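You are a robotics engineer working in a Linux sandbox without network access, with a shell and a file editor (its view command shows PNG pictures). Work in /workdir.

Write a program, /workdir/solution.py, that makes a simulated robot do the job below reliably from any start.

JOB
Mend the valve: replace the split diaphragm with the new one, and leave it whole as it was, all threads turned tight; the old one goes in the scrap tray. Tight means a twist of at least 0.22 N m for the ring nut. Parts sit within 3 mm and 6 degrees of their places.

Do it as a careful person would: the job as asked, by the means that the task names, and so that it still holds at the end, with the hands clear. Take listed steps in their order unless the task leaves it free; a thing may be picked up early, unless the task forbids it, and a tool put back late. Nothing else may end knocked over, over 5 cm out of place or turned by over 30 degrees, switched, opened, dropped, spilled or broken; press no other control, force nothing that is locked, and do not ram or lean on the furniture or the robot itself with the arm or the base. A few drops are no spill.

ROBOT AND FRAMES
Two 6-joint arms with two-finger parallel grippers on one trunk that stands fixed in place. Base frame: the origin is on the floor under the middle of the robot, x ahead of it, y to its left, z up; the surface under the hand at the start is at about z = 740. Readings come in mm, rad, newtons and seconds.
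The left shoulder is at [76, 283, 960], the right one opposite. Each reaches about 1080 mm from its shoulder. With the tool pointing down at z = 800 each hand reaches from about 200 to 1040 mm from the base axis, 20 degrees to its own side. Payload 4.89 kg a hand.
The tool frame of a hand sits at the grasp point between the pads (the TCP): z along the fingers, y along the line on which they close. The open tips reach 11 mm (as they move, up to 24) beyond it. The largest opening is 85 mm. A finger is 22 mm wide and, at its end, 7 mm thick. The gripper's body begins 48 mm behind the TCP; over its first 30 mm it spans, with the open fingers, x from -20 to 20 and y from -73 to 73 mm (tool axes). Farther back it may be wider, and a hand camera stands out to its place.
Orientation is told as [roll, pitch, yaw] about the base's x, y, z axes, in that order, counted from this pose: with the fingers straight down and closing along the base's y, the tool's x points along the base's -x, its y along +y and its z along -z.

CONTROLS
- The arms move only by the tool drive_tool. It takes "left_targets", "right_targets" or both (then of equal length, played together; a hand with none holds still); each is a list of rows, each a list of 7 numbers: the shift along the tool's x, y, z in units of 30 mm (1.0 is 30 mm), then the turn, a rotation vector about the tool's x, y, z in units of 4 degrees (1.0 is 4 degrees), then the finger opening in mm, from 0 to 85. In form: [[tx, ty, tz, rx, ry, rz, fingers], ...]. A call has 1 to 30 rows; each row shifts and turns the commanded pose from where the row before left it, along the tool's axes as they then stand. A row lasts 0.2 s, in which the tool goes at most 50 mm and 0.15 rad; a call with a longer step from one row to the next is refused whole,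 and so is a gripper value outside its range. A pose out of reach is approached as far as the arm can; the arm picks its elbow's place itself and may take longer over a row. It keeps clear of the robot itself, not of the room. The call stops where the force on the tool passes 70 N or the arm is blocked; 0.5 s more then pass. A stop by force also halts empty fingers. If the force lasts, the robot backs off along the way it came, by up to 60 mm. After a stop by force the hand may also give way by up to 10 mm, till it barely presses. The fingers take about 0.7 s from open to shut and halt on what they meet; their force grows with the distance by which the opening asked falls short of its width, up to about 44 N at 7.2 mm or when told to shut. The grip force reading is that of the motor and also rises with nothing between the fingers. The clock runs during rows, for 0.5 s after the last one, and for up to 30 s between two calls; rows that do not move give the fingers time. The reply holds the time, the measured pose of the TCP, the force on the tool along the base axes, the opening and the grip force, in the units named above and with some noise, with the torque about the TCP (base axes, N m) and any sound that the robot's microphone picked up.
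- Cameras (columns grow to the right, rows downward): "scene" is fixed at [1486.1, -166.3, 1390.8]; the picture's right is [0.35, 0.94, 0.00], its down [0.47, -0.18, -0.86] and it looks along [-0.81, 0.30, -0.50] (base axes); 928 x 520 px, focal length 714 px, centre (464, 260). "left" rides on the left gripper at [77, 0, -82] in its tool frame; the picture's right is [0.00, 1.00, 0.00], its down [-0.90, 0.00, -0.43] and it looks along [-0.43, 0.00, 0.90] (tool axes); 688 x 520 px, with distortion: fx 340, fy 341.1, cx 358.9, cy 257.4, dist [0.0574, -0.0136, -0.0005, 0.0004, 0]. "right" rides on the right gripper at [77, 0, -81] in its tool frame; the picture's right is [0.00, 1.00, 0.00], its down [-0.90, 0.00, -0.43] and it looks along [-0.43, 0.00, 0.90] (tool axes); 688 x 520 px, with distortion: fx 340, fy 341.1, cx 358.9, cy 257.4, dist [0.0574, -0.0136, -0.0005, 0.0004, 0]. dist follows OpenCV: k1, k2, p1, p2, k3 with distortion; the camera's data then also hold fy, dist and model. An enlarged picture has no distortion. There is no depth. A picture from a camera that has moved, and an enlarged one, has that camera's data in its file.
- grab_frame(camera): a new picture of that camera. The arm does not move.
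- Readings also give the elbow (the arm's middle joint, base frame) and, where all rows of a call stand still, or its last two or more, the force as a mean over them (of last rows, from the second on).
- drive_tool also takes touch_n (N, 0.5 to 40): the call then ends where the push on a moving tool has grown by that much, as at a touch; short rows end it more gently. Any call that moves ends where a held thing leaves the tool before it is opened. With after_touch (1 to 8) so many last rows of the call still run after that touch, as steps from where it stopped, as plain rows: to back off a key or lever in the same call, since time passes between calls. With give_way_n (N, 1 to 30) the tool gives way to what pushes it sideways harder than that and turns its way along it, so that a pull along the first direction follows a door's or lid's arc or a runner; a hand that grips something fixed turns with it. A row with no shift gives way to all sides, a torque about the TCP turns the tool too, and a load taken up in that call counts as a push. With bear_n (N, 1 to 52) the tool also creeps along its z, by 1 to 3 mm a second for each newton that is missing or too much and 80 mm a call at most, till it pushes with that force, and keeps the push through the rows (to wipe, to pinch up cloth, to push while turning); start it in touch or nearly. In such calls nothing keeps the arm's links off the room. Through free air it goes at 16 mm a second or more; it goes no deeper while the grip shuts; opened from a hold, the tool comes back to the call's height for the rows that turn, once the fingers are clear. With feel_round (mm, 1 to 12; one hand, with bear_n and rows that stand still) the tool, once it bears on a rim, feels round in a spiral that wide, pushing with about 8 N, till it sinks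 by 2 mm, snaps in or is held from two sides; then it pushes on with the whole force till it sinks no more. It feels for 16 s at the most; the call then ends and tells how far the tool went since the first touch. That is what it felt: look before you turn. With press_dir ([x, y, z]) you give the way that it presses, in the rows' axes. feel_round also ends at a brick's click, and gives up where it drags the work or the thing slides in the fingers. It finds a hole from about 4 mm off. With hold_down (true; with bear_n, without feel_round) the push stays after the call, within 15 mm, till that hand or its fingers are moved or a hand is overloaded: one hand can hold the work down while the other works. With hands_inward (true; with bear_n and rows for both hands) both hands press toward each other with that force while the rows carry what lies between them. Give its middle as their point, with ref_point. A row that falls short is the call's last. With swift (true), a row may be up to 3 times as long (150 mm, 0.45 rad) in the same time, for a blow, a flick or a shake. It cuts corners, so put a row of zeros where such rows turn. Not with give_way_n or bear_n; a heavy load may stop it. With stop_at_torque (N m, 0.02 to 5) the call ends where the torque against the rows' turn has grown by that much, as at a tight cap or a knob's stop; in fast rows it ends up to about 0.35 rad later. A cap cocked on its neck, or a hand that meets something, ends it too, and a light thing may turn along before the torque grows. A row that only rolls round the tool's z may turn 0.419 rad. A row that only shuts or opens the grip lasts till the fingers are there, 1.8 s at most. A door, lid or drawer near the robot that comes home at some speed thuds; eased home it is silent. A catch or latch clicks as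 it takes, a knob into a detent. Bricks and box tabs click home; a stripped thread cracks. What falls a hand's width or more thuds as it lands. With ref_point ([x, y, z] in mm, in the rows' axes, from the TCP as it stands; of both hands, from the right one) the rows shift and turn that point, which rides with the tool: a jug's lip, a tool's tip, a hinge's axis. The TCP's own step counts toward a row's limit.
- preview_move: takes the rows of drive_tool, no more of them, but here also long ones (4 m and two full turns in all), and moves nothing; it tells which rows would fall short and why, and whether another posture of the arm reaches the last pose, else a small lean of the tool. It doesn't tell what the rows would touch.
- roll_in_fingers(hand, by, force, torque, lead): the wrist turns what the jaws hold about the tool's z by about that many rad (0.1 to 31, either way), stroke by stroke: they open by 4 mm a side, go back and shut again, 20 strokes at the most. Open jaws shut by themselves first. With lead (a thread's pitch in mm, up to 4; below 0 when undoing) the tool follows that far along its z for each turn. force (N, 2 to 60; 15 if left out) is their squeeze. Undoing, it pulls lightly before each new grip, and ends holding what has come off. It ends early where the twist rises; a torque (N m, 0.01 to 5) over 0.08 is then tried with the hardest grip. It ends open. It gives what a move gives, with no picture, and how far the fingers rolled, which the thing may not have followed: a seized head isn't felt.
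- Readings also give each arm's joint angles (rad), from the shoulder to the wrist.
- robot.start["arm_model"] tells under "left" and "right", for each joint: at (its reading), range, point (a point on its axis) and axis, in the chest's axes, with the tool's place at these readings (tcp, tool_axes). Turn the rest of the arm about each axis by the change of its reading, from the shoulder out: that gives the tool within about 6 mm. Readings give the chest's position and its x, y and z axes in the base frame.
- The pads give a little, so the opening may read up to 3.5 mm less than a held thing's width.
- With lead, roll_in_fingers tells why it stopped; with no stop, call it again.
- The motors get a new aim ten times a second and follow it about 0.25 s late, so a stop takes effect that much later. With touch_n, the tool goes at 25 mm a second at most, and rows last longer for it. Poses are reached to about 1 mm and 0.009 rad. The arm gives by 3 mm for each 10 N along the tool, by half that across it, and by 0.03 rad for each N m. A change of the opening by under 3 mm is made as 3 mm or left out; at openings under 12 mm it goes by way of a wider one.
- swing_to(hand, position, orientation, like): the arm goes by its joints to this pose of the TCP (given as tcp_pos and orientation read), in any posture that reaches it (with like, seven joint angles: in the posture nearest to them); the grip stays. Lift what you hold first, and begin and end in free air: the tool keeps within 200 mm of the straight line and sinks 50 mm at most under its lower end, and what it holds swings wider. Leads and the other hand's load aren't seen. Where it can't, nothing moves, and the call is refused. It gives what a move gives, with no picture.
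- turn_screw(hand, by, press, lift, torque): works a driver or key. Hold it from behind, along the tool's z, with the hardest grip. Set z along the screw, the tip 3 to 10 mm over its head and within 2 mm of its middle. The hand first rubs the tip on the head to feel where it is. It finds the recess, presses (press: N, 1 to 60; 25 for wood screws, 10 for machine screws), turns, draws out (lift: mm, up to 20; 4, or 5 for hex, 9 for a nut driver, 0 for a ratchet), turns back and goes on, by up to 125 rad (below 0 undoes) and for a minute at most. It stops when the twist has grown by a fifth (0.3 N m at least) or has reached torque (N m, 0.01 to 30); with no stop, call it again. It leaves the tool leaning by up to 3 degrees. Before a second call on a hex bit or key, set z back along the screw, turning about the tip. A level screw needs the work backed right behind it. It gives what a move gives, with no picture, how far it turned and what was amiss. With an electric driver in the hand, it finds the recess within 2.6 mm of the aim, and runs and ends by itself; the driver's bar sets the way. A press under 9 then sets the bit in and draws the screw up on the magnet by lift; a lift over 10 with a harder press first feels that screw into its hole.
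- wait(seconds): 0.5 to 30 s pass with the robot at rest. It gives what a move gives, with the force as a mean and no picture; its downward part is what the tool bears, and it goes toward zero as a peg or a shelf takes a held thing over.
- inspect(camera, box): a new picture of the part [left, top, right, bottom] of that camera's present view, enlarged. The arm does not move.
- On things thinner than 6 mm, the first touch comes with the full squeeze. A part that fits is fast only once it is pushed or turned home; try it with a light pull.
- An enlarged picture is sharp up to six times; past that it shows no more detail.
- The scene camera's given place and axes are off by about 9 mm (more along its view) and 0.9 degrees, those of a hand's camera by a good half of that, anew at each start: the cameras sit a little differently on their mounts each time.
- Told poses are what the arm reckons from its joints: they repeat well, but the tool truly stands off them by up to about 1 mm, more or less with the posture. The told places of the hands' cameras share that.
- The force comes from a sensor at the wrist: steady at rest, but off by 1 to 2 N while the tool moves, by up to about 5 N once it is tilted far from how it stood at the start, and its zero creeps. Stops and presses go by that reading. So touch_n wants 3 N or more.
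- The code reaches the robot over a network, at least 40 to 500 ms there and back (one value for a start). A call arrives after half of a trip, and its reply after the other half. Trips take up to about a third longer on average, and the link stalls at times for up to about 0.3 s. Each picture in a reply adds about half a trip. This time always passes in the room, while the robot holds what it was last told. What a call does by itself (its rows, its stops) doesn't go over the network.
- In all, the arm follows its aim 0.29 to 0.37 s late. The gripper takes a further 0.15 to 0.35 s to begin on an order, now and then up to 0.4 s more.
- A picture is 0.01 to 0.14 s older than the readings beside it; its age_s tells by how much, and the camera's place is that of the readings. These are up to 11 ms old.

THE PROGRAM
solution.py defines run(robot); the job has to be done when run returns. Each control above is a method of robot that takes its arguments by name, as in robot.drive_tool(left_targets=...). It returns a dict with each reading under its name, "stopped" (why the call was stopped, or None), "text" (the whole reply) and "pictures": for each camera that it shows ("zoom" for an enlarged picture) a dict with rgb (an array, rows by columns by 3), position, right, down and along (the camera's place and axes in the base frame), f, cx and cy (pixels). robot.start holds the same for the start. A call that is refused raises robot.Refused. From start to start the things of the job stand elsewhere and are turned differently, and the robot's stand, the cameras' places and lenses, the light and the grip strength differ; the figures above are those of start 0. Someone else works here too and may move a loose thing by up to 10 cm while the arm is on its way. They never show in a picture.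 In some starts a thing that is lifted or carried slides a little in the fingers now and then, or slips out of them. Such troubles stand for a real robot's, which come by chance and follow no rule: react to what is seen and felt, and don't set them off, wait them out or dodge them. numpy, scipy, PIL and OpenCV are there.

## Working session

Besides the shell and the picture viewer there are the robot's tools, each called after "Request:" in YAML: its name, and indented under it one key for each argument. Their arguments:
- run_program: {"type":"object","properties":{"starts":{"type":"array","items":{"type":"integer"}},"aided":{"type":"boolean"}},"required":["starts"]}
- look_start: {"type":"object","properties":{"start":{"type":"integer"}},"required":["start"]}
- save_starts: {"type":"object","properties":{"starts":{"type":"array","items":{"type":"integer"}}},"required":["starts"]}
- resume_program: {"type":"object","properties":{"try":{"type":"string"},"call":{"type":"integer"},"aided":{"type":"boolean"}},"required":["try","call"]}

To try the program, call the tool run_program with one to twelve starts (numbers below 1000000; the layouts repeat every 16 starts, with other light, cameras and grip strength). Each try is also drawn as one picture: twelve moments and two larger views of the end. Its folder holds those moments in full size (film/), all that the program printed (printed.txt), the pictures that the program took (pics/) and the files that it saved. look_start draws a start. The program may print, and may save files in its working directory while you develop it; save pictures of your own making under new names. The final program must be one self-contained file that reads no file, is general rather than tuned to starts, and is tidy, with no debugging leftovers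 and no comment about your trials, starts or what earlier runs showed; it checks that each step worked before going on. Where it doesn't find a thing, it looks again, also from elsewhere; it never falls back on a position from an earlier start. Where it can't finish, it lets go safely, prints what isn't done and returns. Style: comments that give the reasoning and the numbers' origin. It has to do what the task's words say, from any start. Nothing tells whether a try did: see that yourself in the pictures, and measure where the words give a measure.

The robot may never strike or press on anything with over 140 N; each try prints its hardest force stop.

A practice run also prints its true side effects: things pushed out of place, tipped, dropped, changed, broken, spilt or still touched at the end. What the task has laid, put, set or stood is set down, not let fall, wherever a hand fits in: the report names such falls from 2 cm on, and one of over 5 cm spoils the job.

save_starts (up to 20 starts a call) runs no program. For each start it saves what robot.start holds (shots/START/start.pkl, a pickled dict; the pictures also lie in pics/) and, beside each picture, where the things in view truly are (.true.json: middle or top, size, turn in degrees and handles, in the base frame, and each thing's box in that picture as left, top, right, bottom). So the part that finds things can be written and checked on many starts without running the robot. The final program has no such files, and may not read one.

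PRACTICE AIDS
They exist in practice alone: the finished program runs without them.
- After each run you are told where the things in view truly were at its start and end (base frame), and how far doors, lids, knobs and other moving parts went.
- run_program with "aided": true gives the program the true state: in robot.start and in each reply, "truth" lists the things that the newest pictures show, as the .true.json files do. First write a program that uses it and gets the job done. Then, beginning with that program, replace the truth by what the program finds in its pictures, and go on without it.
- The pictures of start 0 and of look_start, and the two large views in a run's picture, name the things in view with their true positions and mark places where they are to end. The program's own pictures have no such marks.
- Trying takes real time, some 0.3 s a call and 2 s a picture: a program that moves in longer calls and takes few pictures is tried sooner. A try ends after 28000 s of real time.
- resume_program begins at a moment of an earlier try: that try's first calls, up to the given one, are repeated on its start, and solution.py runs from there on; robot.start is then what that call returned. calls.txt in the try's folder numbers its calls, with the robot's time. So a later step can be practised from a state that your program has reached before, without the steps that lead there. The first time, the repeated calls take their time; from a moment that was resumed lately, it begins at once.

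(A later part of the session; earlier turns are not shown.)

```bash
cd /workdir && cat src/40_bench.py
```

```text
class Part:
    """seat: height of its foot over the table when it is on the valve. band: the cylinder that the fingers take,
    as (from, to, diameter). tips: how far over its foot the fingertips come, so that they clear what it sits on.
    lying: its tilt when it lies on its side. rights: a tilt from which it surely drops back onto its foot, a third
    of its tipping angle. area: how much of its paint shows from above (mm2). Tilts are in degrees."""

    def __init__(self, name, shape, seat, band, tips, lying, rights, area):
        self.name, self.shape, self.seat, self.band, self.tips = name, shape, seat, band, tips
        self.lying, self.rights, self.area = lying, rights, area
        self.width = band[2]
        self.widths = self.width - 4, self.width + 2  # the pads give by up to 3.5 mm
        self.body = None  # where it was last seen or put; None while that isn't known
        self.lead = None  # where to start looking for it
        self.set_down = True  # False from when it is lifted till the hand lets it go, and so after a fall


# opening: of the fingers on their way in. last_lean: the lean at which the part is set down again.
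# widths: between which the fingers come to rest if they have it.
Grip = namedtuple("Grip", "pose opening last_lean widths")

VALVE_HEIGHT = 115  # of the cap's top over the table; this and the heights below are measured from pictures
NECK_FOOT = 42
SLIDE = 15  # room left under a carried part, which may slide down in the fingers
APPROACH = (0, 8, 16, 26, 40)  # heights over a grip at which the open hand has to be clear
YAWS = np.radians([0, -30, 30, -60, 60, -90, 90, -120, 120, -150, 150, -180])
LEANS = np.radians(np.arange(-45, 56, 5))  # beyond these the camera or the box opposite it meets the table


def around(angle):
    """An angle and those half a turn and a whole turn from it; the wrist's range decides between them."""
    return sorted(angle + np.pi * np.arange(-2, 3), key=abs)[:3]


class Bench:
    """What is known of the things on the table, and the grips, places and paths that follow from it."""

    def __init__(self, links):
        self.links = links
        self.table = 740.0  # as the task tells it, until the hand has felt the valve's height
        self.outline = np.zeros((0, 1, 2))
        self.wall = np.inf  # the y of the wall against which the table stands
        self.base, self.tray, self.leaflet = base_sketch(), tray_sketch(), leaflet_sketch()
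        self.old = Part("split diaphragm", diaphragm_shape("brown"), 48, (4, 19.4, 13.8), 11.5, 120, 22, 650)
        self.new = Part("new diaphragm", diaphragm_shape("blue"), 48, (4, 19.4, 13.8), 11.5, 120, 22, 650)
        self.plunger = Part("plunger", PLUNGER, 67.5, (0, 26.4, 14), 4, 90, 8, 250)
        self.tube = Part("guide tube", TUBE, 52, (10, 47.4, 20.6), 16, 103, 11, 1100)
        self.nut = Part("ring nut", NUT, 46, (0, 19, 52.6), 2, 90, 22, 1900)
        self.coil = Part("coil", COIL, 65, (0, 36, 37.6), 8, 90, 15, 650)
        self.cap = Part("cap", CAP, 101, (0, 12.7, 27.8), 2, 90, 21, 600)
        self.order = [self.new, self.plunger, self.tube, self.nut, self.coil, self.cap]  # as on the leaflet
        self.parts = [self.old, *self.order]
        self.stack = [self.old, *self.order[1:]]  # what sits on the valve, from the bottom up
        self.clutter = []  # places where something stood that no part accounts for

    def on_axis(self, height):
        return np.array([*self.base.place[:2], self.table + height])

    def set_valve(self, place, table):
        self.table = table
        self.base.place = np.array([*place[:2], table])
        for part in self.stack:
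            part.body = Body(part.shape, self.on_axis(part.seat))

    def bodies(self, skip=None):
        known = [part.body for part in self.parts if part.body is not None and part is not skip]
        return [Body(NECK, self.on_axis(NECK_FOOT)), *known]

    def things(self, skip=None):
        """All that stands on the table, each with how unsure its place is (mm)."""
        things = [(thing, 0) for thing in self.bodies(skip) + self.base.boxes() + self.clutter]
        for sketch, doubt in ((self.tray, 1), (self.leaflet, 4)):
            things += [(box, doubt) for box in sketch.boxes()] if sketch.place is not None else []
        return things

    def near(self, point, skip):
        """The things that may hide something at this point."""
        return [thing for thing, _ in self.things(skip) if thing.distance(point) < 60 and thing not in self.clutter]

    def inside_table(self, place):
        return cv2.pointPolygonTest(self.outline, (float(place[0]), float(place[1])), True)

    def stands(self, part):
        return part.body is not None and part.body.tilt < 0.1 and abs(part.body.foot[2] - self.table) < 2

    def seated(self, part, body, loose=0.0):
        """Whether the body is at the part's place, or up to loose mm over it; with about half the task's tolerance."""
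        x, y, z = body.foot - self.on_axis(part.seat)
        return np.hypot(x, y) < 2 and -1.8 < z < 1.5 + loose and body.tilt < 0.07

    def in_tray(self, part):
        if part.body is None or self.tray.place is None:
            return False
        x, y, z = (part.body.middle - self.tray.place) @ turn(self.tray.yaw * UP)
        return abs(x) < 42 and abs(y) < 30 and z < 20

    def relief(self, centre, radius, skip):
        """A function that gives the height of whatever is topmost under points near the centre."""
        cell = 1.5
        size = int(2 * radius / cell) + 1
        heights = np.full((size, size), self.table, np.float32)

        def cells(points):
            return tuple(np.clip((points[..., i] - centre[i] + radius) / cell, 0, size - 1).astype(int) for i in (0, 1))

        for thing, _ in self.things(skip):
            if thing not in self.clutter and thing.distance(np.array([*centre[:2], thing.middle[2]])) < 20 + 1.5 * radius:
                points = thing.surface(1)
                points = points[np.abs(points[:, :2] - centre[:2]).max(axis=1) < radius]
                np.maximum.at(heights, cells(points), points[:, 2])
        return lambda points: heights[cells(points)]

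    def clear(self, poses, points, things, room):
        """Whether the arm reaches these poses with its links and these points of the tool frame clear of things."""
        for pose in poses:
            links = self.links.points(pose)
            if links is None or links[:, 1].max() > self.wall - Links.RADIUS - 45:
                return False
            girth = Links.RADIUS + room + 20 * abs(pose[4])  # a leaning wrist turns its corners outward
            world = pose[:3] + points @ tool_axes(pose).T
            world = world[np.argsort(world[:, 2])]
            if world[0, 2] < self.table + room or world[:, 1].max() > self.wall - 50:
                return False
            for thing, doubt in things:
                low = world[:np.searchsorted(world[:, 2], thing.top + room + doubt)]
                if len(low) and thing.distance(low).min() < room + doubt:
                    return False
                low = links[links[:, 2] < thing.top + girth]  # heights are well known, the rest needs a margin
                if len(low) and thing.distance(low).min() < girth + room + doubt + 14:
                    return False
        return True

    def route(self, start, goal, opening, load):
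        """Up, over and down, as low as there is room, since a part that slips then has the least way to fall."""
        points, things = hand_points(opening), self.things()
        if load is not None:
            points = np.vstack([points, load.surface(5), load.surface(5) + [0, 0, SLIDE]])

        def lifted(pose, level):
            pose = raised(pose, level - pose[2])
            while pose[2] > self.table and not self.links.reaches(raised(pose, 3)):
                pose = raised(pose, -5)
            return pose

        # If the straight way is barred, go round by a point nearer to the robot or farther to its right.
        detours = [[]] + [[(start + goal) / 2 + [x, y, 0, 0, 0]] for x, y in ((-120, 0), (0, -120), (-150, -200))]
        for detour in detours:
            for level in max(start[2], goal[2]) + np.arange(0, 220, 8):
                path = [lifted(pose, level) for pose in (start, *detour, goal)]
                poses = sum((steps_between(a, b, 12, 0.12) for a, b in zip(path, path[1:])), [])
                if (self.clear(poses, points, things, 8)
                        and self.clear(steps_between(path[-1], goal, 12, 1), points, things, 1)):
                    return [*path, goal]
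        raise Setback("the hand has no free way there")

    def viewpoints(self, target, heights, count, skip):
        """Up to count poses from which the camera sees the target past everything else, from well apart."""
        things = self.things()
        hiding = [thing for thing, _ in self.things(skip) if isinstance(thing, Box) or thing.distance(target) > 12]

        def sees(pose):
            sight = np.linspace(target, pose[:3] + tool_axes(pose) @ CAMERA, 40)[4:]
            return (self.links.reaches(raised(pose, 10)) and self.clear([pose], hand_points(85), things, 12)
                    and all(thing.distance(sight).min() > 3 for thing in hiding))

        options = []
        for yaw in YAWS:
            poses = (make_pose(target + [-back * np.cos(yaw), -back * np.sin(yaw), height], yaw)
                     for back in (0, 40, 80, 120) for height in heights)
            options += islice(filter(sees, poses), 1)
        chosen = []

        def merit(pose):
            apart = min([np.pi / 2] + [abs(wrapped(pose[3] - other[3])) for other in chosen])
            return apart - 0.1 * abs(pose[3]) - 0.003 * np.linalg.norm(pose[:3] - target)

        for _ in range(min(count, len(options))):
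            chosen.append(max(options, key=merit))
        return chosen

    def can_grip(self, part, pose, opening):
        """Whether the open hand gets down to this pose, and then shuts on the part's band alone."""
        things = self.things()
        return (self.clear([pose], hand_points(part.width + 3), things, 0.8)
                and self.clear([raised(pose, up) for up in APPROACH], hand_points(opening), things, 1))

    def straight_grip(self, part):
        """A grip in which the tool's z runs along the part's axis, or None."""
        body = part.body
        heading = np.arctan2(body.axis[1], body.axis[0])
        if body.tilt < 0.06:
            angles = [(yaw, 0) for yaw in YAWS]
        else:
            angles = [(yaw, body.tilt * np.cos(yaw - heading)) for yaw in around(heading) if body.tilt < 0.7]
        for opening in (part.width + 14, part.width + 7):
            for yaw, lean in angles:
                pose = make_pose(body.at(part.tips + tip_reach(part.width)), yaw, lean)
                if self.can_grip(part, pose, opening):
                    return Grip(pose, opening, 0.0, part.widths)
        return None

    def slanted_grip(self, part):
        """A grip for a part that lies or is hard to get at, or None.
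        The hand takes it leaning one way and puts it down leaning the other, which turns it by up to 100 degrees.
        Best is to stand it up; else to lay it on its side for a second go; else just to move it into the open."""
        body = part.body
        aims = [(0, 0), (part.rights / 2, 0.3), (part.rights, 0.6), (2 * part.rights, 1.5), (part.lying, 3)]
        options = []
        for yaw in YAWS if np.sin(body.tilt) < 0.06 else around(np.arctan2(body.axis[1], body.axis[0])):
            tilt = np.arctan2(body.axis[:2] @ [np.cos(yaw), np.sin(yaw)], body.axis[2])
            turns = [(wrapped(side * np.radians(aim) - tilt), cost) for aim, cost in aims for side in {-1, 1}]
            options += [(cost + max(abs(lean), abs(lean + by)) + 0.02 * abs(yaw), yaw, lean, lean + by)
                        for by, cost in {*turns, (0, 6)} for lean in LEANS if LEANS[0] <= lean + by <= LEANS[-1]]
        for _, yaw, lean, last_lean in sorted(options):
            for pose in self.pad_places(part, yaw, lean, last_lean):
                for opening in (2 * part.shape.radius + 14, part.width + 7):
                    if self.can_grip(part, pose, opening):
                        return Grip(pose, opening, last_lean, part.widths)
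        return None

    def loose_grip(self, part):
        """Where the band can't be had, the fingers take the part any way that there is room for, by its ends or
        askew, only to move it into the open. It may swivel between them till its slimmest side lies against them."""
        body, things, others = part.body, self.things(), self.things(part)
        surface, slimmest = body.surface(3), round(min(part.width, part.shape.height))
        heading = np.arctan2(body.axis[1], body.axis[0])
        yaws = sorted(np.radians(np.arange(-180, 181, 15)), key=lambda yaw: abs(np.sin(2 * (yaw - heading))))
        for lean, yaw in product(sorted(LEANS[::3], key=abs), yaws):
            axes = tool_axes(make_pose(UP, yaw, lean))
            across = (surface - body.middle) @ axes[:, 1]
            opening = int(np.ptp(across)) + 8
            for depth, aside in product((10, 6, 3), (0, -7, 7)):  # of its middle within the pads
                offset = [aside, -(across.max() + across.min()) / 2, tip_reach(slimmest) - depth]
                pose = make_pose(body.middle - axes @ offset, yaw, lean)
                if (self.clear([pose], hand_points(slimmest), others, 0.8)
                        and self.clear([raised(pose, up) for up in APPROACH], hand_points(opening), things, 1)):
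                    return Grip(pose, opening, lean, (2, opening))
        return None

    def pad_places(self, part, yaw, lean, last_lean):
        """A few poses in which the pads cover enough of the part's band, miss its flange and stay off the table,
        both as they take it and as they put it down."""
        axes, last_axes = tool_axes(make_pose(UP, yaw, lean)), tool_axes(make_pose(UP, yaw, last_lean))
        tip, hand = tip_reach(part.width), hand_points(part.width)
        middle = part.body.at(sum(part.band[:2]) / 2)
        load = part.body.moved(axes.T, -middle @ axes)
        offsets = np.insert(grid(np.array([0, tip - 8]), 22, 1.5), 1, 0, axis=1)  # of the band's middle from the TCP
        surface = load.surface(3)

        def between_pads(points, margin):
            x, _, z = (offsets[:, None] + points).T
            return ((np.abs(x) < 11 + margin) & (z < tip + margin) & (z > tip - 37)).sum(axis=0)

        covered = between_pads([load.at(h) for h in np.arange(part.band[0] + 0.5, part.band[1])], 0)
        caught = between_pads(surface[np.abs(surface[:, 1]) > part.width / 2 + 1], 1.5)
        gap = np.minimum(middle[2] - offsets @ axes[2] + (hand @ axes[2]).min() - self.table,
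                         (hand @ last_axes[2]).min() - offsets @ last_axes[2] - (surface @ last_axes[2]).min())
        merit = ((covered >= 7) & (caught == 0) & (gap > 1.3)) * (np.minimum(covered, 14) + 1.5 * np.minimum(gap, 4))
        poses = []
        while merit.max() > 0 and len(poses) < 5:
            best = offsets[merit.argmax()]
            poses.append(make_pose(middle - axes @ best, yaw, lean))
            merit[np.linalg.norm(offsets - best, axis=1) < 3] = 0
        return poses

    def resting_pose(self, load, spots, lean, yaw, opening):
        """A pose in which the held body rests on one of the spots, with room to let go; and that spot.
        The hand turns little, unless the body will lie: it is easiest to stand up if it points at the robot."""
        things, surface, to_robot = self.things(), load.surface(3), unit((self.links.shoulder - self.base.place)[:2])
        yaws = sorted(YAWS, key=lambda other: 0.2 * abs(other - yaw)
                      - (tool_axes(make_pose(UP, other, lean)) @ load.axis)[:2] @ to_robot)
        for spot in spots:
            for other in yaws:
                axes = tool_axes(make_pose(UP, other, lean))
                pose = make_pose(spot - [*(axes @ load.middle)[:2], (surface @ axes[2]).min()], other, lean)
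                if self.clear([raised(pose, up) for up in (7, 20, 40, 70)], hand_points(opening), things, 7):
                    return pose, spot
        raise Setback("there is no free place to put it down")

    def free_spots(self, part, gap, spare):
        """Places on the table beside the valve, the nearest first: across its pipes a part is soonest over level
        ground, where it wouldn't roll far if it fell. They are at least gap mm from everything, well away from the
        leaflet and the table's edge, and spare mm within the reach of the upright hand."""
        near = self.base.place + turn(self.base.yaw * UP) @ [-40, -120, 0]
        spots = level_grid(near, 450, 10)
        spots = spots[np.linalg.norm(spots - part.lead, axis=1) > 50]  # it is being moved since that place didn't do
        for thing, doubt in self.things():
            spots = spots[thing.distance(spots + 3 * UP) > part.shape.radius + gap + 10 * doubt]
        for spot in spots[np.argsort(np.linalg.norm(spots - near, axis=1))]:
            beyond = make_pose(spot + spare * unit(spot - self.links.shoulder) * [1, 1, 0] + 100 * UP)
            if self.inside_table(spot) > 130 and self.links.reaches(beyond):
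                yield spot
```

```bash
cd /workdir && head -c 29000 src/50_job.py
```

```text
class Eyes:
    """Takes the pictures, and keeps each camera's error and how it renders the table."""

    def __init__(self, robot, arm):
        self.robot, self.arm = robot, arm
        self.mounts = {"scene": np.zeros(6), arm.side: np.zeros(6)}
        self.table_colours = {}
        self.first = View(robot.start["pictures"][arm.side], np.zeros(6)), arm.place, arm.axes

    def view(self, camera, picture):
        view = View(picture, self.mounts[camera], self.table_colours.get(camera))
        hand = finger_boxes(self.arm.width, self.arm.place, self.arm.axes)
        hand += [Box(box.middle - box.half, box.middle + box.half, self.arm.place, self.arm.axes)
                 for box in HAND_BOXES[:None if camera == "scene" else 1]]
        view.usable &= 1 - view.covered_by(hand)
        links = self.arm.links.points(self.arm.pose)
        if camera == "scene" and links is not None:
            for point in links:
                cv2.circle(view.usable, np.rint(view.project(point)).astype(int), int(55 * view.scale(point)), 0, -1)
        return view

    def wide(self, camera):
        return self.view(camera, self.robot.grab_frame(camera=camera)["pictures"][camera])

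    def close(self, point, radius):
        """An enlarged picture from the hand, of what lies within radius of the point."""
        view, place, axes = self.first
        view.correct(self.mounts[self.arm.side])
        point = place + axes @ ((point - self.arm.place) @ self.arm.axes)  # the camera rides with the tool
        half = max(radius * view.scale(point), 45)  # six times is as sharp as it gets
        size = np.array(view.usable.shape[::-1])
        middle = np.clip(view.project(point), 20, size - 20)
        box = [int(v) for v in (*np.maximum(middle - half, 0), *np.minimum(middle + half, size))]
        return self.view(self.arm.side, self.robot.inspect(camera=self.arm.side, box=box)["pictures"]["zoom"])

    def learn_table(self, camera, view, centre):
        """Most of what lies within a hand's length or two of the centre is bare table."""
        view.table_colour = self.table_colours[camera] = view.colour_at(level_grid(centre, 200, 10))

    def calibrate(self, views, foot):
        """The fixed stack, seen from all round, gives both its place and the hand camera's error: the one stays
        while the other turns with the wrist. Returns the place of its foot."""
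        def level(points):
            return np.full(points.shape[:-1], foot[2])

        for view in views:
            view.correct(np.zeros(6))
        seen = [search(STACK, [view], grid(foot, 22, 1), [UP], level, 2, 1)[0].foot[:2] for view in views]
        rates = np.vstack([np.hstack([np.eye(2), -view.axes[:2, :2]]) for view in views])
        start = np.linalg.lstsq(rates, np.concatenate(seen), rcond=None)[0]
        foot, mount = np.array([*start[:2], foot[2]]), np.array([*start[2:], 0, 0, 0, 0])
        spreads = [20, 20, 5, 5, 5, 0.01, 0.01, 0.01]  # the task gives about 5 mm and half a degree for the camera
        for reach in (3, 3, 2, 2, 1.5, 1.5, 1, 1, 0.7, 0.5, 0.3, 0.3, 0.3):
            for view in views:
                view.correct(mount)
            equations = [edge_equations(view, Body(STACK, foot), (), reach) for view in views]
            step = solve_step(equations, [0, 1, *range(6, 12)], reach, spreads, np.r_[0, 0, mount])
            foot, mount = foot + [*step[:2], 0], mount + step[2:]
        if min(votes.mean() for _, _, votes in equations) < 0.4:
            raise Setback("the pictures of the valve don't agree")
        self.mounts[self.arm.side] = mount
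        return foot


THREAD_PITCH = 2.0  # the nut rises 6 mm in the three turns that free it
THREAD_RISE = 6.3  # where it sits before its thread takes
SNAP = 32  # N: the cap snaps on and off at about 20, and push fits need 30 at the most
TIGHT = 0.35  # N m: over the 0.22 asked by more than the wrist's reading wanders


class Job:
    """Each step looks first, acts, and looks again; what comes next always follows from what was last seen."""

    def __init__(self, robot):
        self.robot, self.arm = robot, Arm(robot, "left")  # the valve stands beyond the right arm's reach
        self.eyes, self.bench = Eyes(robot, self.arm), Bench(self.arm.links)
        self.ready = self.checked = self.shaken = False
        self.unsure = []  # loose parts that a fall or a bump may have moved
        self.nut_tight = True
        self.holding = self.grip = None
        self.setbacks = Counter()

    # Moving and looking

    def go(self, goal):
        self.arm.move(*self.bench.route(self.arm.pose, goal, round(self.arm.opening or self.arm.width), self.arm.load))

    def views_of(self, point, radius, count, skip=None):
        """Enlarged pictures of a place from up to count sides."""
        poses = self.bench.viewpoints(point, np.array([25, 45, 75, 110]) + radius, count, skip)
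        if poses and self.arm.opening < 85:
            self.arm.set_fingers(85)
        views = []
        for pose in sorted(poses, key=lambda pose: abs(pose[3] - self.arm.pose[3])):
            self.go(pose)
            views.append(self.eyes.close(point, radius))
        return views

    def overview(self, point):
        """The hand camera's whole picture from high over a place, or None if the hand can't get there."""
        for pose in self.bench.viewpoints(np.array([*point[:2], self.bench.table + 120]), (130, 100, 70), 1, None):
            if self.arm.opening < 85:
                self.arm.set_fingers(85)
            self.go(pose)
            view = self.eyes.wide(self.arm.side)
            if self.ready:
                self.take_in(view)
            return view
        return None

    def take_in(self, view):
        """The hand's camera sees the larger things better than the scene camera does, and other parts of the table."""
        self.bench.leaflet.sharpen(view)
        self.bench.tray.sharpen(view)
        self.trace_table(view)

    def survey(self, view=None):
        """Someone may have moved the leaflet or the tray, by up to 100 mm."""
        bench, view = self.bench, view or self.eyes.wide("scene")
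        if bench.leaflet.place is None:
            bench.leaflet.watch(view, level_grid(bench.base.place + [0, 150, 0], 300, 100), 72, 3)
        else:
            bench.leaflet.watch(view, level_grid(bench.leaflet.place, 100, 100), 72, 3)
        red = view.patches("red", bench.table + 12, 8000)[:3]
        bench.tray.watch(view, [np.array([*place[:2], bench.table]) for place in red], 45, 2)

    # Getting ready

    def spot_valve(self, view):
        """The foot of the stack in a wide picture, or None. Its drawings on the leaflet have the wrong size."""
        foot = self.bench.table + self.bench.nut.seat
        guesses = [search(STACK, [view], grid(place, 30, 2.5), [UP], lambda p: np.full(p.shape[:-1], foot), 2.5, 1)[0]
                   for place in view.patches("yellow", foot + 37, 700)[:6]]
        matches = [Match(guess, [view], (), (5, 5, 1), 0.01) for guess in guesses]
        best = max((match for match in matches if match.likely), key=lambda match: match.score, default=None)
        return best and np.array([*best.body.foot[:2], foot])

    def first_sight(self):
        """A camera and a wide picture of it that shows the valve, with the foot of its stack: from the scene
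        camera, or else from the hand as it passes high over the table."""
        front = np.array([700, 80, self.bench.table])  # the middle of what the left hand reaches
        for camera, place in (("scene", None), ("scene", (480, 60)), ("left", (680, 60)), ("left", (640, 220))):
            if place:
                self.arm.move(make_pose((*place, self.bench.table + 330)))
            view = self.eyes.wide(camera)
            self.eyes.learn_table(camera, view, front)
            foot = self.spot_valve(view)
            if foot is not None:
                return camera, view, foot
        raise Setback("the valve is nowhere to be seen")

    def trace_table(self, view):
        """Adds what the picture shows of the table to its outline; the things on it join what they cut apart."""
        bench = self.bench
        view.expect([])
        bare = cv2.morphologyEx(np.uint8(view.paint("table") > 0.4), cv2.MORPH_OPEN, np.ones((7, 7)))
        view.expect(thing for thing, _ in bench.things())
        labels = cv2.connectedComponents(bare | cv2.dilate(view.known, np.ones((15, 15))))[1] * bare
        pixels = np.argwhere(labels == np.bincount(labels[bare > 0]).argmax())[:, ::-1]
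        corners = view.cast(cv2.convexHull(np.int32(pixels)), bench.table)[..., :2]
        bench.outline = cv2.convexHull(np.float32(np.vstack([corners, bench.outline])))

    def get_ready(self):
        bench, arm, eyes = self.bench, self.arm, self.eyes
        camera, view, foot = self.first_sight()
        bench.set_valve(foot, bench.table)
        self.survey(view)
        above = self.overview(foot - [40, 0, 0])
        eyes.learn_table(arm.side, above, bench.base.place - [0, 100, 0])
        foot = self.spot_valve(above)
        if foot is None:
            raise Setback("the hand's camera doesn't show the valve")
        bench.set_valve(foot, bench.table)

        # Three quarter turns fix the camera sideways; a higher and an oblique view fix its depth and its tilt.
        views, cap_top = [], bench.on_axis(VALVE_HEIGHT)
        for offset, yaw in (((-45, -20, 95), 0), ((0, 0, 45), -90), ((0, 0, 45), 150), ((0, 0, 45), 75), ((0, 0, 40), 0)):
            self.go(make_pose(cap_top + offset, np.radians(yaw)))
            views.append(eyes.close(bench.on_axis(85), 52))
        foot = eyes.calibrate(views, foot)

        # The shut fingertips feel the cap's top, which gives every height; the pictures alone can't.
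        arm.set_fingers(0)
        arm.move(make_pose((*foot[:2], cap_top[2] + tip_reach(0) + 12)))
        touched = arm.touch_down(raised(arm.pose, -26), 3, row=1)
        table = arm.place[2] - tip_reach(0) - VALVE_HEIGHT
        arm.move(raised(arm.pose, 25))
        if not touched:
            raise Setback("the fingers didn't find the valve's cap")
        foot = eyes.calibrate(views, np.array([*foot[:2], table + bench.nut.seat]))
        bench.set_valve(foot, table)

        # The scene camera is turned till it shows the valve where it is now known to be. The first picture, in
        # which the arm hid least, then gives the table, the leaflet and the tray anew.
        seen = self.spot_valve(view) if camera == "scene" else None
        if seen is not None:
            eyes.mounts[camera][3:] += np.cross(*(unit((place - view.eye) @ view.axes) for place in (seen, foot)))
        view.correct(eyes.mounts[camera])
        above.correct(eyes.mounts[arm.side])
        bench.leaflet.place = bench.tray.place = None
        self.survey(view)
        self.trace_table(view)
        bench.wall = bench.outline[..., 1].max()
        bench.base.yaw = bench.base.best(above, bench.base.place, 1, bench.base.yaws, 2)[2]
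        self.take_in(above)
        blue = [place for place in view.patches("blue", table + 10, bench.new.area) if bench.inside_table(place) > 15]
        bench.new.lead = blue[0] if blue else bench.base.place
        self.ready = True

    # Finding parts

    def note(self, part, body):
        """Keeps a seen pose, made exact where the part can only be standing straight."""
        if part is self.bench.coil and body.axis[2] < 0:  # its two ends are alike
            body = Body.about(body.shape, body.middle, -body.axis)
        if body.tilt < 0.06:
            body = Body.about(body.shape, body.middle, UP)
        part.body, part.lead = body, body.middle

    def lose(self, part):
        if part in self.bench.stack:
            self.bench.stack.remove(part)
        part.body = None

    def confirm(self, part, count=2):
        """Whether the part shows where it is thought to be. If not, it counts as lost."""
        bench, body = self.bench, part.body
        part.lead = body.middle
        views = self.views_of(body.middle, max(part.shape.radius, part.shape.height / 2) + 14, count, part)
        # Off the valve it may be the other way up, which hardly shows in the outline of some parts.
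        guesses = [body] if part in bench.stack else [body, Body.about(body.shape, body.middle, -body.axis)]
        matches = [best_along(guess, UP, (0, 3, -3, 7), views, bench.near(body.middle, part), 1.5)
                   for guess in guesses if views]
        match = max(matches, key=lambda match: match.score, default=None)
        if not (match and match.good):
            self.lose(part)
        elif part not in bench.stack:
            self.note(part, match.body)
        elif not bench.seated(part, match.body, THREAD_RISE + 1 if part is bench.nut else 0):
            self.lose(part)
        elif part is bench.nut:
            part.body = Body(NUT, [*bench.base.place[:2], match.body.foot[2]])
        return part.body is not None

    def leads(self, part):
        """Places that are worth a close look: patches of the part's paint and where it was last; then the valve
        and the tray, on which a patch doesn't stand out; then patches anywhere else on the table."""
        bench = self.bench
        sweep = [place for place in grid(part.lead, 600, 190) if bench.inside_table(place) > 110]
        for index, vantage in enumerate([part.lead, *sorted(sweep, key=lambda p: np.linalg.norm(p - part.lead[:2]))[1:]]):
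            view = self.overview(vantage)
            if view:
                view.expect(thing for thing, _ in bench.things())
                for paint in {"black", "yellow"} if part is bench.coil else part.shape.paints[:1]:
                    patches = view.patches(paint, bench.table + 12, part.area)
                    yield from [place for place in patches if bench.inside_table(place) > 15][:3]
            if index == 0:
                yield part.lead
                yield bench.base.place
                axes = turn(bench.base.yaw * UP)
                yield from (bench.base.place + axes @ [x, y, 0] for x in (-55, 0, 55) for y in (-42, 42))
                if bench.tray.place is not None:
                    yield from (bench.tray.place + turn(bench.tray.yaw * UP) @ [x, 0, 0] for x in (-25, 25))

    def examine(self, part, place):
        """The part's best match within 36 mm of a place, whichever way up it is and whatever it rests on."""
        bench, size = self.bench, max(part.shape.radius, part.shape.height / 2)
        point = np.array([*place[:2], min(bench.relief(place, 5, part)(place[:2]), bench.table + 85) + 12])
        views = self.views_of(point, 36 + size, 3, part)
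        if not views:
            return None
        for other in bench.parts:  # in falling, it may have knocked a neighbour aside
            if other not in bench.stack and other.body is not None and np.linalg.norm(other.body.middle - point) < 45:
                if not Match(other.body, views, bench.near(point, other), (1, 1, 1), 0.03).good:
                    self.lose(other)
        ground, others = bench.relief(place, 50 + 1.5 * size, part), bench.near(point, part)
        for view in views:
            view.expect(others)
        tilts = (0, 20, 45, 70, part.lying, 135, 160, 180)
        matches = [best_match(part.shape, views, grid(place, 36, 2.5), directions(tilts), ground, others)]
        if np.linalg.norm(place[:2] - bench.base.place[:2]) < 36:
            seat = Body(part.shape, bench.on_axis(part.seat))
            matches.append(best_along(seat, UP, (0, 3, 6, 9), views, others, 1.5))
        return max(matches, key=lambda match: match.score)

    def find(self, part):
        """Leaves the part's pose freshly measured, from two sides at least: one picture alone would confuse
        its height with its distance."""
        if part.body is not None and self.confirm(part):
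            return
        self.survey()
        tried = []
        for place in self.leads(part):
            if all(np.linalg.norm(place[:2] - other[:2]) > 15 for other in tried):
                tried.append(place)
                match = self.examine(part, place)
                if match and match.likely:
                    lead, part.body = part.lead, match.body
                    if self.confirm(part):
                        return
                    part.lead = lead
        raise Setback(f"the {part.name} is nowhere to be seen")

    def gauge_load(self):
        """Measures how far the held part has slid in the fingers."""
        part, arm, body = self.holding, self.arm, self.arm.held()
        view = self.eyes.close(body.middle + 6 * arm.axes[:, 2], max(part.shape.radius, part.shape.height / 2) + 18)
        slides = np.arange(-3, part.shape.height - part.tips, 3)
        match = best_along(body, arm.axes[:, 2], slides, [view], self.bench.near(body.middle, part), 0.3)
        if match.support > 0.4:
            arm.load = arm.load.moved(np.eye(3), UP * ((match.body.middle - body.middle) @ arm.axes[:, 2]))

    # Handling parts

    def take_hold(self, part, grip):
        arm, pose, opening = self.arm, grip.pose, grip.opening
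        over = raised(pose, np.clip(part.body.top + 8 - pose[2] + tip_reach(opening), 15, 50))
        wide_open = hand_points(round(arm.opening or arm.width)), self.bench.things(), 2
        self.go(raised(over, next((up for up in (8, 30, 60) if self.bench.clear([raised(over, up)], *wide_open)), 90)))
        arm.set_fingers(opening)
        arm.move(over)
        arm.settle(over)
        if arm.touch_down(pose, 5, row=2.5) and arm.place[2] > pose[2] + 2:
            arm.move(over)
            raise Setback(f"the fingers met something on their way down to the {part.name}")
        arm.set_fingers(0)
        if not grip.widths[0] < arm.width < grip.widths[1]:
            arm.set_fingers(opening)
            arm.move(over)
            raise Setback(f"the fingers didn't shut on the {part.name}")

    def pick(self, part, grip):
        """Takes the part and lifts it loose."""
        arm, bench = self.arm, self.bench
        self.take_hold(part, grip)
        load = part.body.moved(arm.axes.T, -arm.place @ arm.axes)
        load = load.moved(np.eye(3), [0, -load.at(sum(part.band[:2]) / 2)[1], 0])  # the fingers centre it
        if part is bench.nut and bench.seated(part, part.body, THREAD_RISE - 3):
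            self.nut_tight = False
            if not any("still held" in arm.roll(by=-31, lead=-THREAD_PITCH) for _ in range(4)):
                raise Setback("the ring nut doesn't come off")
        self.lose(part)
        self.holding, self.grip, arm.load, part.set_down = part, grip, load, False
        force = SNAP if part is bench.cap else 10  # all other parts are loose
        if arm.feel_to(raised(arm.pose, 3 + GIVE * force), force):
            raise Setback(f"the {part.name} is caught on something")

    def carry(self, goal):
        """Lifts first. If the fingers have closed in meanwhile, the part has slid to a narrower place and hangs low."""
        arm = self.arm
        arm.move(self.bench.route(arm.pose, goal, round(arm.width), arm.load)[0])
        if arm.width < self.grip.widths[0]:
            self.gauge_load()
        self.go(goal)

    def let_go(self, opening):
        arm, part = self.arm, self.holding
        body, self.holding = arm.held(), None
        part.lead, part.set_down = body.middle, True
        arm.set_fingers(opening)
        arm.move(raised(arm.pose, np.clip(body.top + 15 - arm.place[2] + tip_reach(opening), 20, 60)))

    def still_free(self, spot):
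        """Whether a last look shows the place as it was planned with: bare table, or the tray's middle."""
        bench, part = self.bench, self.holding
        if part is bench.old:
            view = self.eyes.wide(self.arm.side)
            self.survey()
            bench.tray.sharpen(view)
            return np.linalg.norm(spot[:2] - bench.tray.place[:2]) < 2.5
        view = self.eyes.close(spot, part.shape.radius + 30)
        view.usable &= 1 - view.covered_by(self.arm.held().moved(np.eye(3), -down * UP) for down in (-3, 5, SLIDE))
        pixels = view.project(level_grid(spot, part.shape.radius + 15, 2))
        foreign = (view.paint("table")[view.index(pixels)] < 0.1) & view.shows(pixels)
        if foreign.sum() * 4 < 100:  # mm2; the plunger's top, the smallest thing here, has 150
            return True
        bench.clutter.append(Box((-20, -20, 0), (20, 20, 30), view.cast(pixels[foreign].mean(axis=0), spot[2])))
        return False

    def put_away(self, lean=0.0):
        """Sets the held part down: the old diaphragm in the tray, any other on the nearest free place."""
        arm, bench, part = self.arm, self.bench, self.holding
        upright = (tool_axes(make_pose(UP, 0, lean)) @ arm.load.axis)[2] > 0.998
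        opening = round(max(arm.width, 0 if upright else 2 * part.shape.radius)) + 14
        for _ in range(4):
            if part is bench.old:
                spots = [bench.tray.place + 4 * UP]
            else:
                # A part that is left lying needs room for a slanted hand, whose wrist is 170 mm farther out.
                spots = bench.free_spots(part, 36, 60) if upright else bench.free_spots(part, 80, 180)
            pose, spot = bench.resting_pose(arm.load, spots, lean, arm.pose[3], opening)
            self.carry(raised(pose, 65))
            if self.still_free(spot):
                break
        else:
            raise Setback(f"there is no free place for the {part.name}")
        arm.move(raised(arm.pose, spot[2] + SLIDE + 8 - arm.held().surface(3)[:, 2].min()))
        arm.touch_down(raised(pose, -6), 3)
        middle = arm.held().middle
        self.let_go(opening)
        if upright:
            part.body = Body(part.shape, [*middle[:2], spot[2]])
            self.confirm(part, 1)

    # The steps

    def clear_away(self, part, again=False):
        """Brings a part from the valve, or from wherever it has got to, to where it can wait."""
        bench = self.bench
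        if not again:
            self.find(part)
            if self.put_by(part):
                return
        self.survey()
        if part is bench.old and bench.tray.place is None:
            self.look_for_tray()
        grip = bench.straight_grip(part) or bench.slanted_grip(part) or bench.loose_grip(part)
        if grip is None:
            if part is bench.old and bench.in_tray(part):
                part.set_down = True  # it fell where it belongs, and no hand fits in
                return
            raise Setback(f"there is no room to take hold of the {part.name}")
        self.pick(part, grip)
        self.put_away(grip.last_lean)

    def look_for_tray(self):
        for vantage in ((650, 50), (500, 150), (800, 0)):
            view = self.overview(vantage)
            if view:
                self.survey(view)
            if self.bench.tray.place is not None:
                return
        raise Setback("the scrap tray is nowhere to be seen")

    def fit(self, part):
        """Puts the next part onto the valve."""
        arm, bench = self.arm, self.bench
        self.find(part)
        self.survey()
        grip = bench.straight_grip(part)
        if grip is None:
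            return self.clear_away(part, again=True)
        self.pick(part, grip)
        seat = bench.on_axis(part.seat + (THREAD_RISE if part is bench.nut else 0))
        homes = (make_pose(seat - tool_axes(make_pose(UP, yaw)) @ arm.load.foot, yaw) for yaw in YAWS)
        home = next((pose for pose in homes if bench.clear([pose], hand_points(grip.opening), bench.things(), 0.5)), None)
        if home is None:
            raise Setback("there is no room for the hand at the valve")
        top = max(body.top for body in bench.bodies() if np.linalg.norm(body.foot[:2] - seat[:2]) < 5)
        over = raised(home, top - seat[2] + SLIDE + 4)
        self.carry(over)
        arm.settle(over)
        if not self.push_home(home, seat):
            arm.move(over)
            raise Setback(f"the {part.name} doesn't go home")
        self.let_go(grip.opening)
        part.body = Body(part.shape, seat)
        bench.stack.append(part)
        if not self.confirm(part):
            raise Setback(f"the {part.name} doesn't sit as it should")

    def push_home(self, home, seat):
        """Every fit has a chamfer of 1.5 mm, along which a firm push guides the part; the cap has to snap on.
        Where the hand stops short, a picture tells whether the part has slid in the fingers or is caught on a rim."""
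        arm, snaps = self.arm, self.holding is self.bench.cap
        force = SNAP if snaps else 10
        for _ in range(3):
            deep = raised(home, -6 - GIVE * force)
            arm.touch_down(deep, force, row=2)
            if arm.held().foot[2] > seat[2] + 1:
                self.gauge_load()
            if arm.held().foot[2] < seat[2] + 1.3:
                if not snaps:
                    return True
                fast = arm.feel_to(raised(arm.pose, 8), 4, row=0.8)  # a light pull tells whether it has snapped on
                arm.touch_down(deep, force, row=2)
                if fast:
                    return True
            arm.feel_round()
            home = make_pose((*arm.place[:2], home[2]), home[3])
        return False

    def tighten(self, nut):
        """The twist also rises when the nut is cocked on its thread, so it has to end as low as it stood at first."""
        arm, bench = self.arm, self.bench
        self.survey()
        grip = bench.straight_grip(nut)
        if grip is None:
            raise Setback("there is no room to turn the ring nut")
        self.take_hold(nut, grip)
        twisted = any("torque asked" in arm.roll(by=31, lead=THREAD_PITCH, torque=TIGHT) for _ in range(4))
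        arm.set_fingers(grip.opening)
        arm.move(raised(arm.pose, 25))
        nut.body = Body(NUT, bench.on_axis(nut.seat))
        self.nut_tight = self.confirm(nut) and twisted and bench.seated(nut, nut.body)
        if not self.nut_tight:
            if twisted:
                self.lose(nut)  # it comes off again and starts afresh
            raise Setback("the ring nut isn't tight yet")

    def check(self, part):
        """After a fall, or at the end: is what was last put in place still there?"""
        self.shaken = False
        if not self.confirm(part):
            self.shaken = True

    def put_by(self, part):
        return part.set_down and self.bench.in_tray(part) if part is self.bench.old else self.bench.stands(part)

    def next_step(self):
        bench, stack = self.bench, self.bench.stack
        stripping = bench.old in stack
        due = bench.order[len(stack)] if not stripping and len(stack) < len(bench.order) else None
        if not self.ready:
            return self.get_ready,
        # A part that is hard to find may lie under another lost one, so they take turns.
        lost = [part for part in bench.parts if part.body is None]
        if lost:
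            return self.find, min(lost, key=lambda part: self.setbacks[f"the {part.name} is nowhere to be seen"])
        if self.unsure:
            return self.confirm, self.unsure.pop(), 1
        astray = [part for part in bench.parts if part not in stack and part is not due and not self.put_by(part)]
        if astray:
            return self.clear_away, max(astray, key=lambda part: part.body.middle[2])
        if self.shaken and stack:
            return self.check, stack[-1]
        if stripping:
            return self.clear_away, stack[-1]
        if bench.nut in stack and not self.nut_tight:
            return self.tighten, bench.nut
        if due:
            return self.fit, due
        if not self.checked:
            self.checked = True
            return self.check, bench.old
        return None

    def recover(self, setback):
        """Leaves the hand empty and off the work."""
        arm, part = self.arm, self.holding
        self.unsure = [other for other in self.bench.parts if other.body is not None and other not in self.bench.stack]
        if isinstance(setback, Slipped):
            self.holding, self.shaken = None, True
            part.lead = arm.place
            self.robot.wait(seconds=3)  # till it has come to rest
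        elif part:
            try:
                self.put_away(arm.pose[4])
            except Slipped as slipped:
                return self.recover(slipped)
            except Setback:
                arm.touch_down(raised(arm.pose, -150), 3)
                self.let_go(arm.width + 14)
        arm.drive(steps_between(arm.pose, raised(arm.pose, 30), 10, 1))

    def work(self):
        """Twelve moves and the nut make the job; the limits leave room for several mishaps."""
        for _ in range(150):
            step = self.next_step()
            if step is None:
                return
            try:
                step[0](*step[1:])
            except Setback as setback:
                slipped = isinstance(setback, Slip
```

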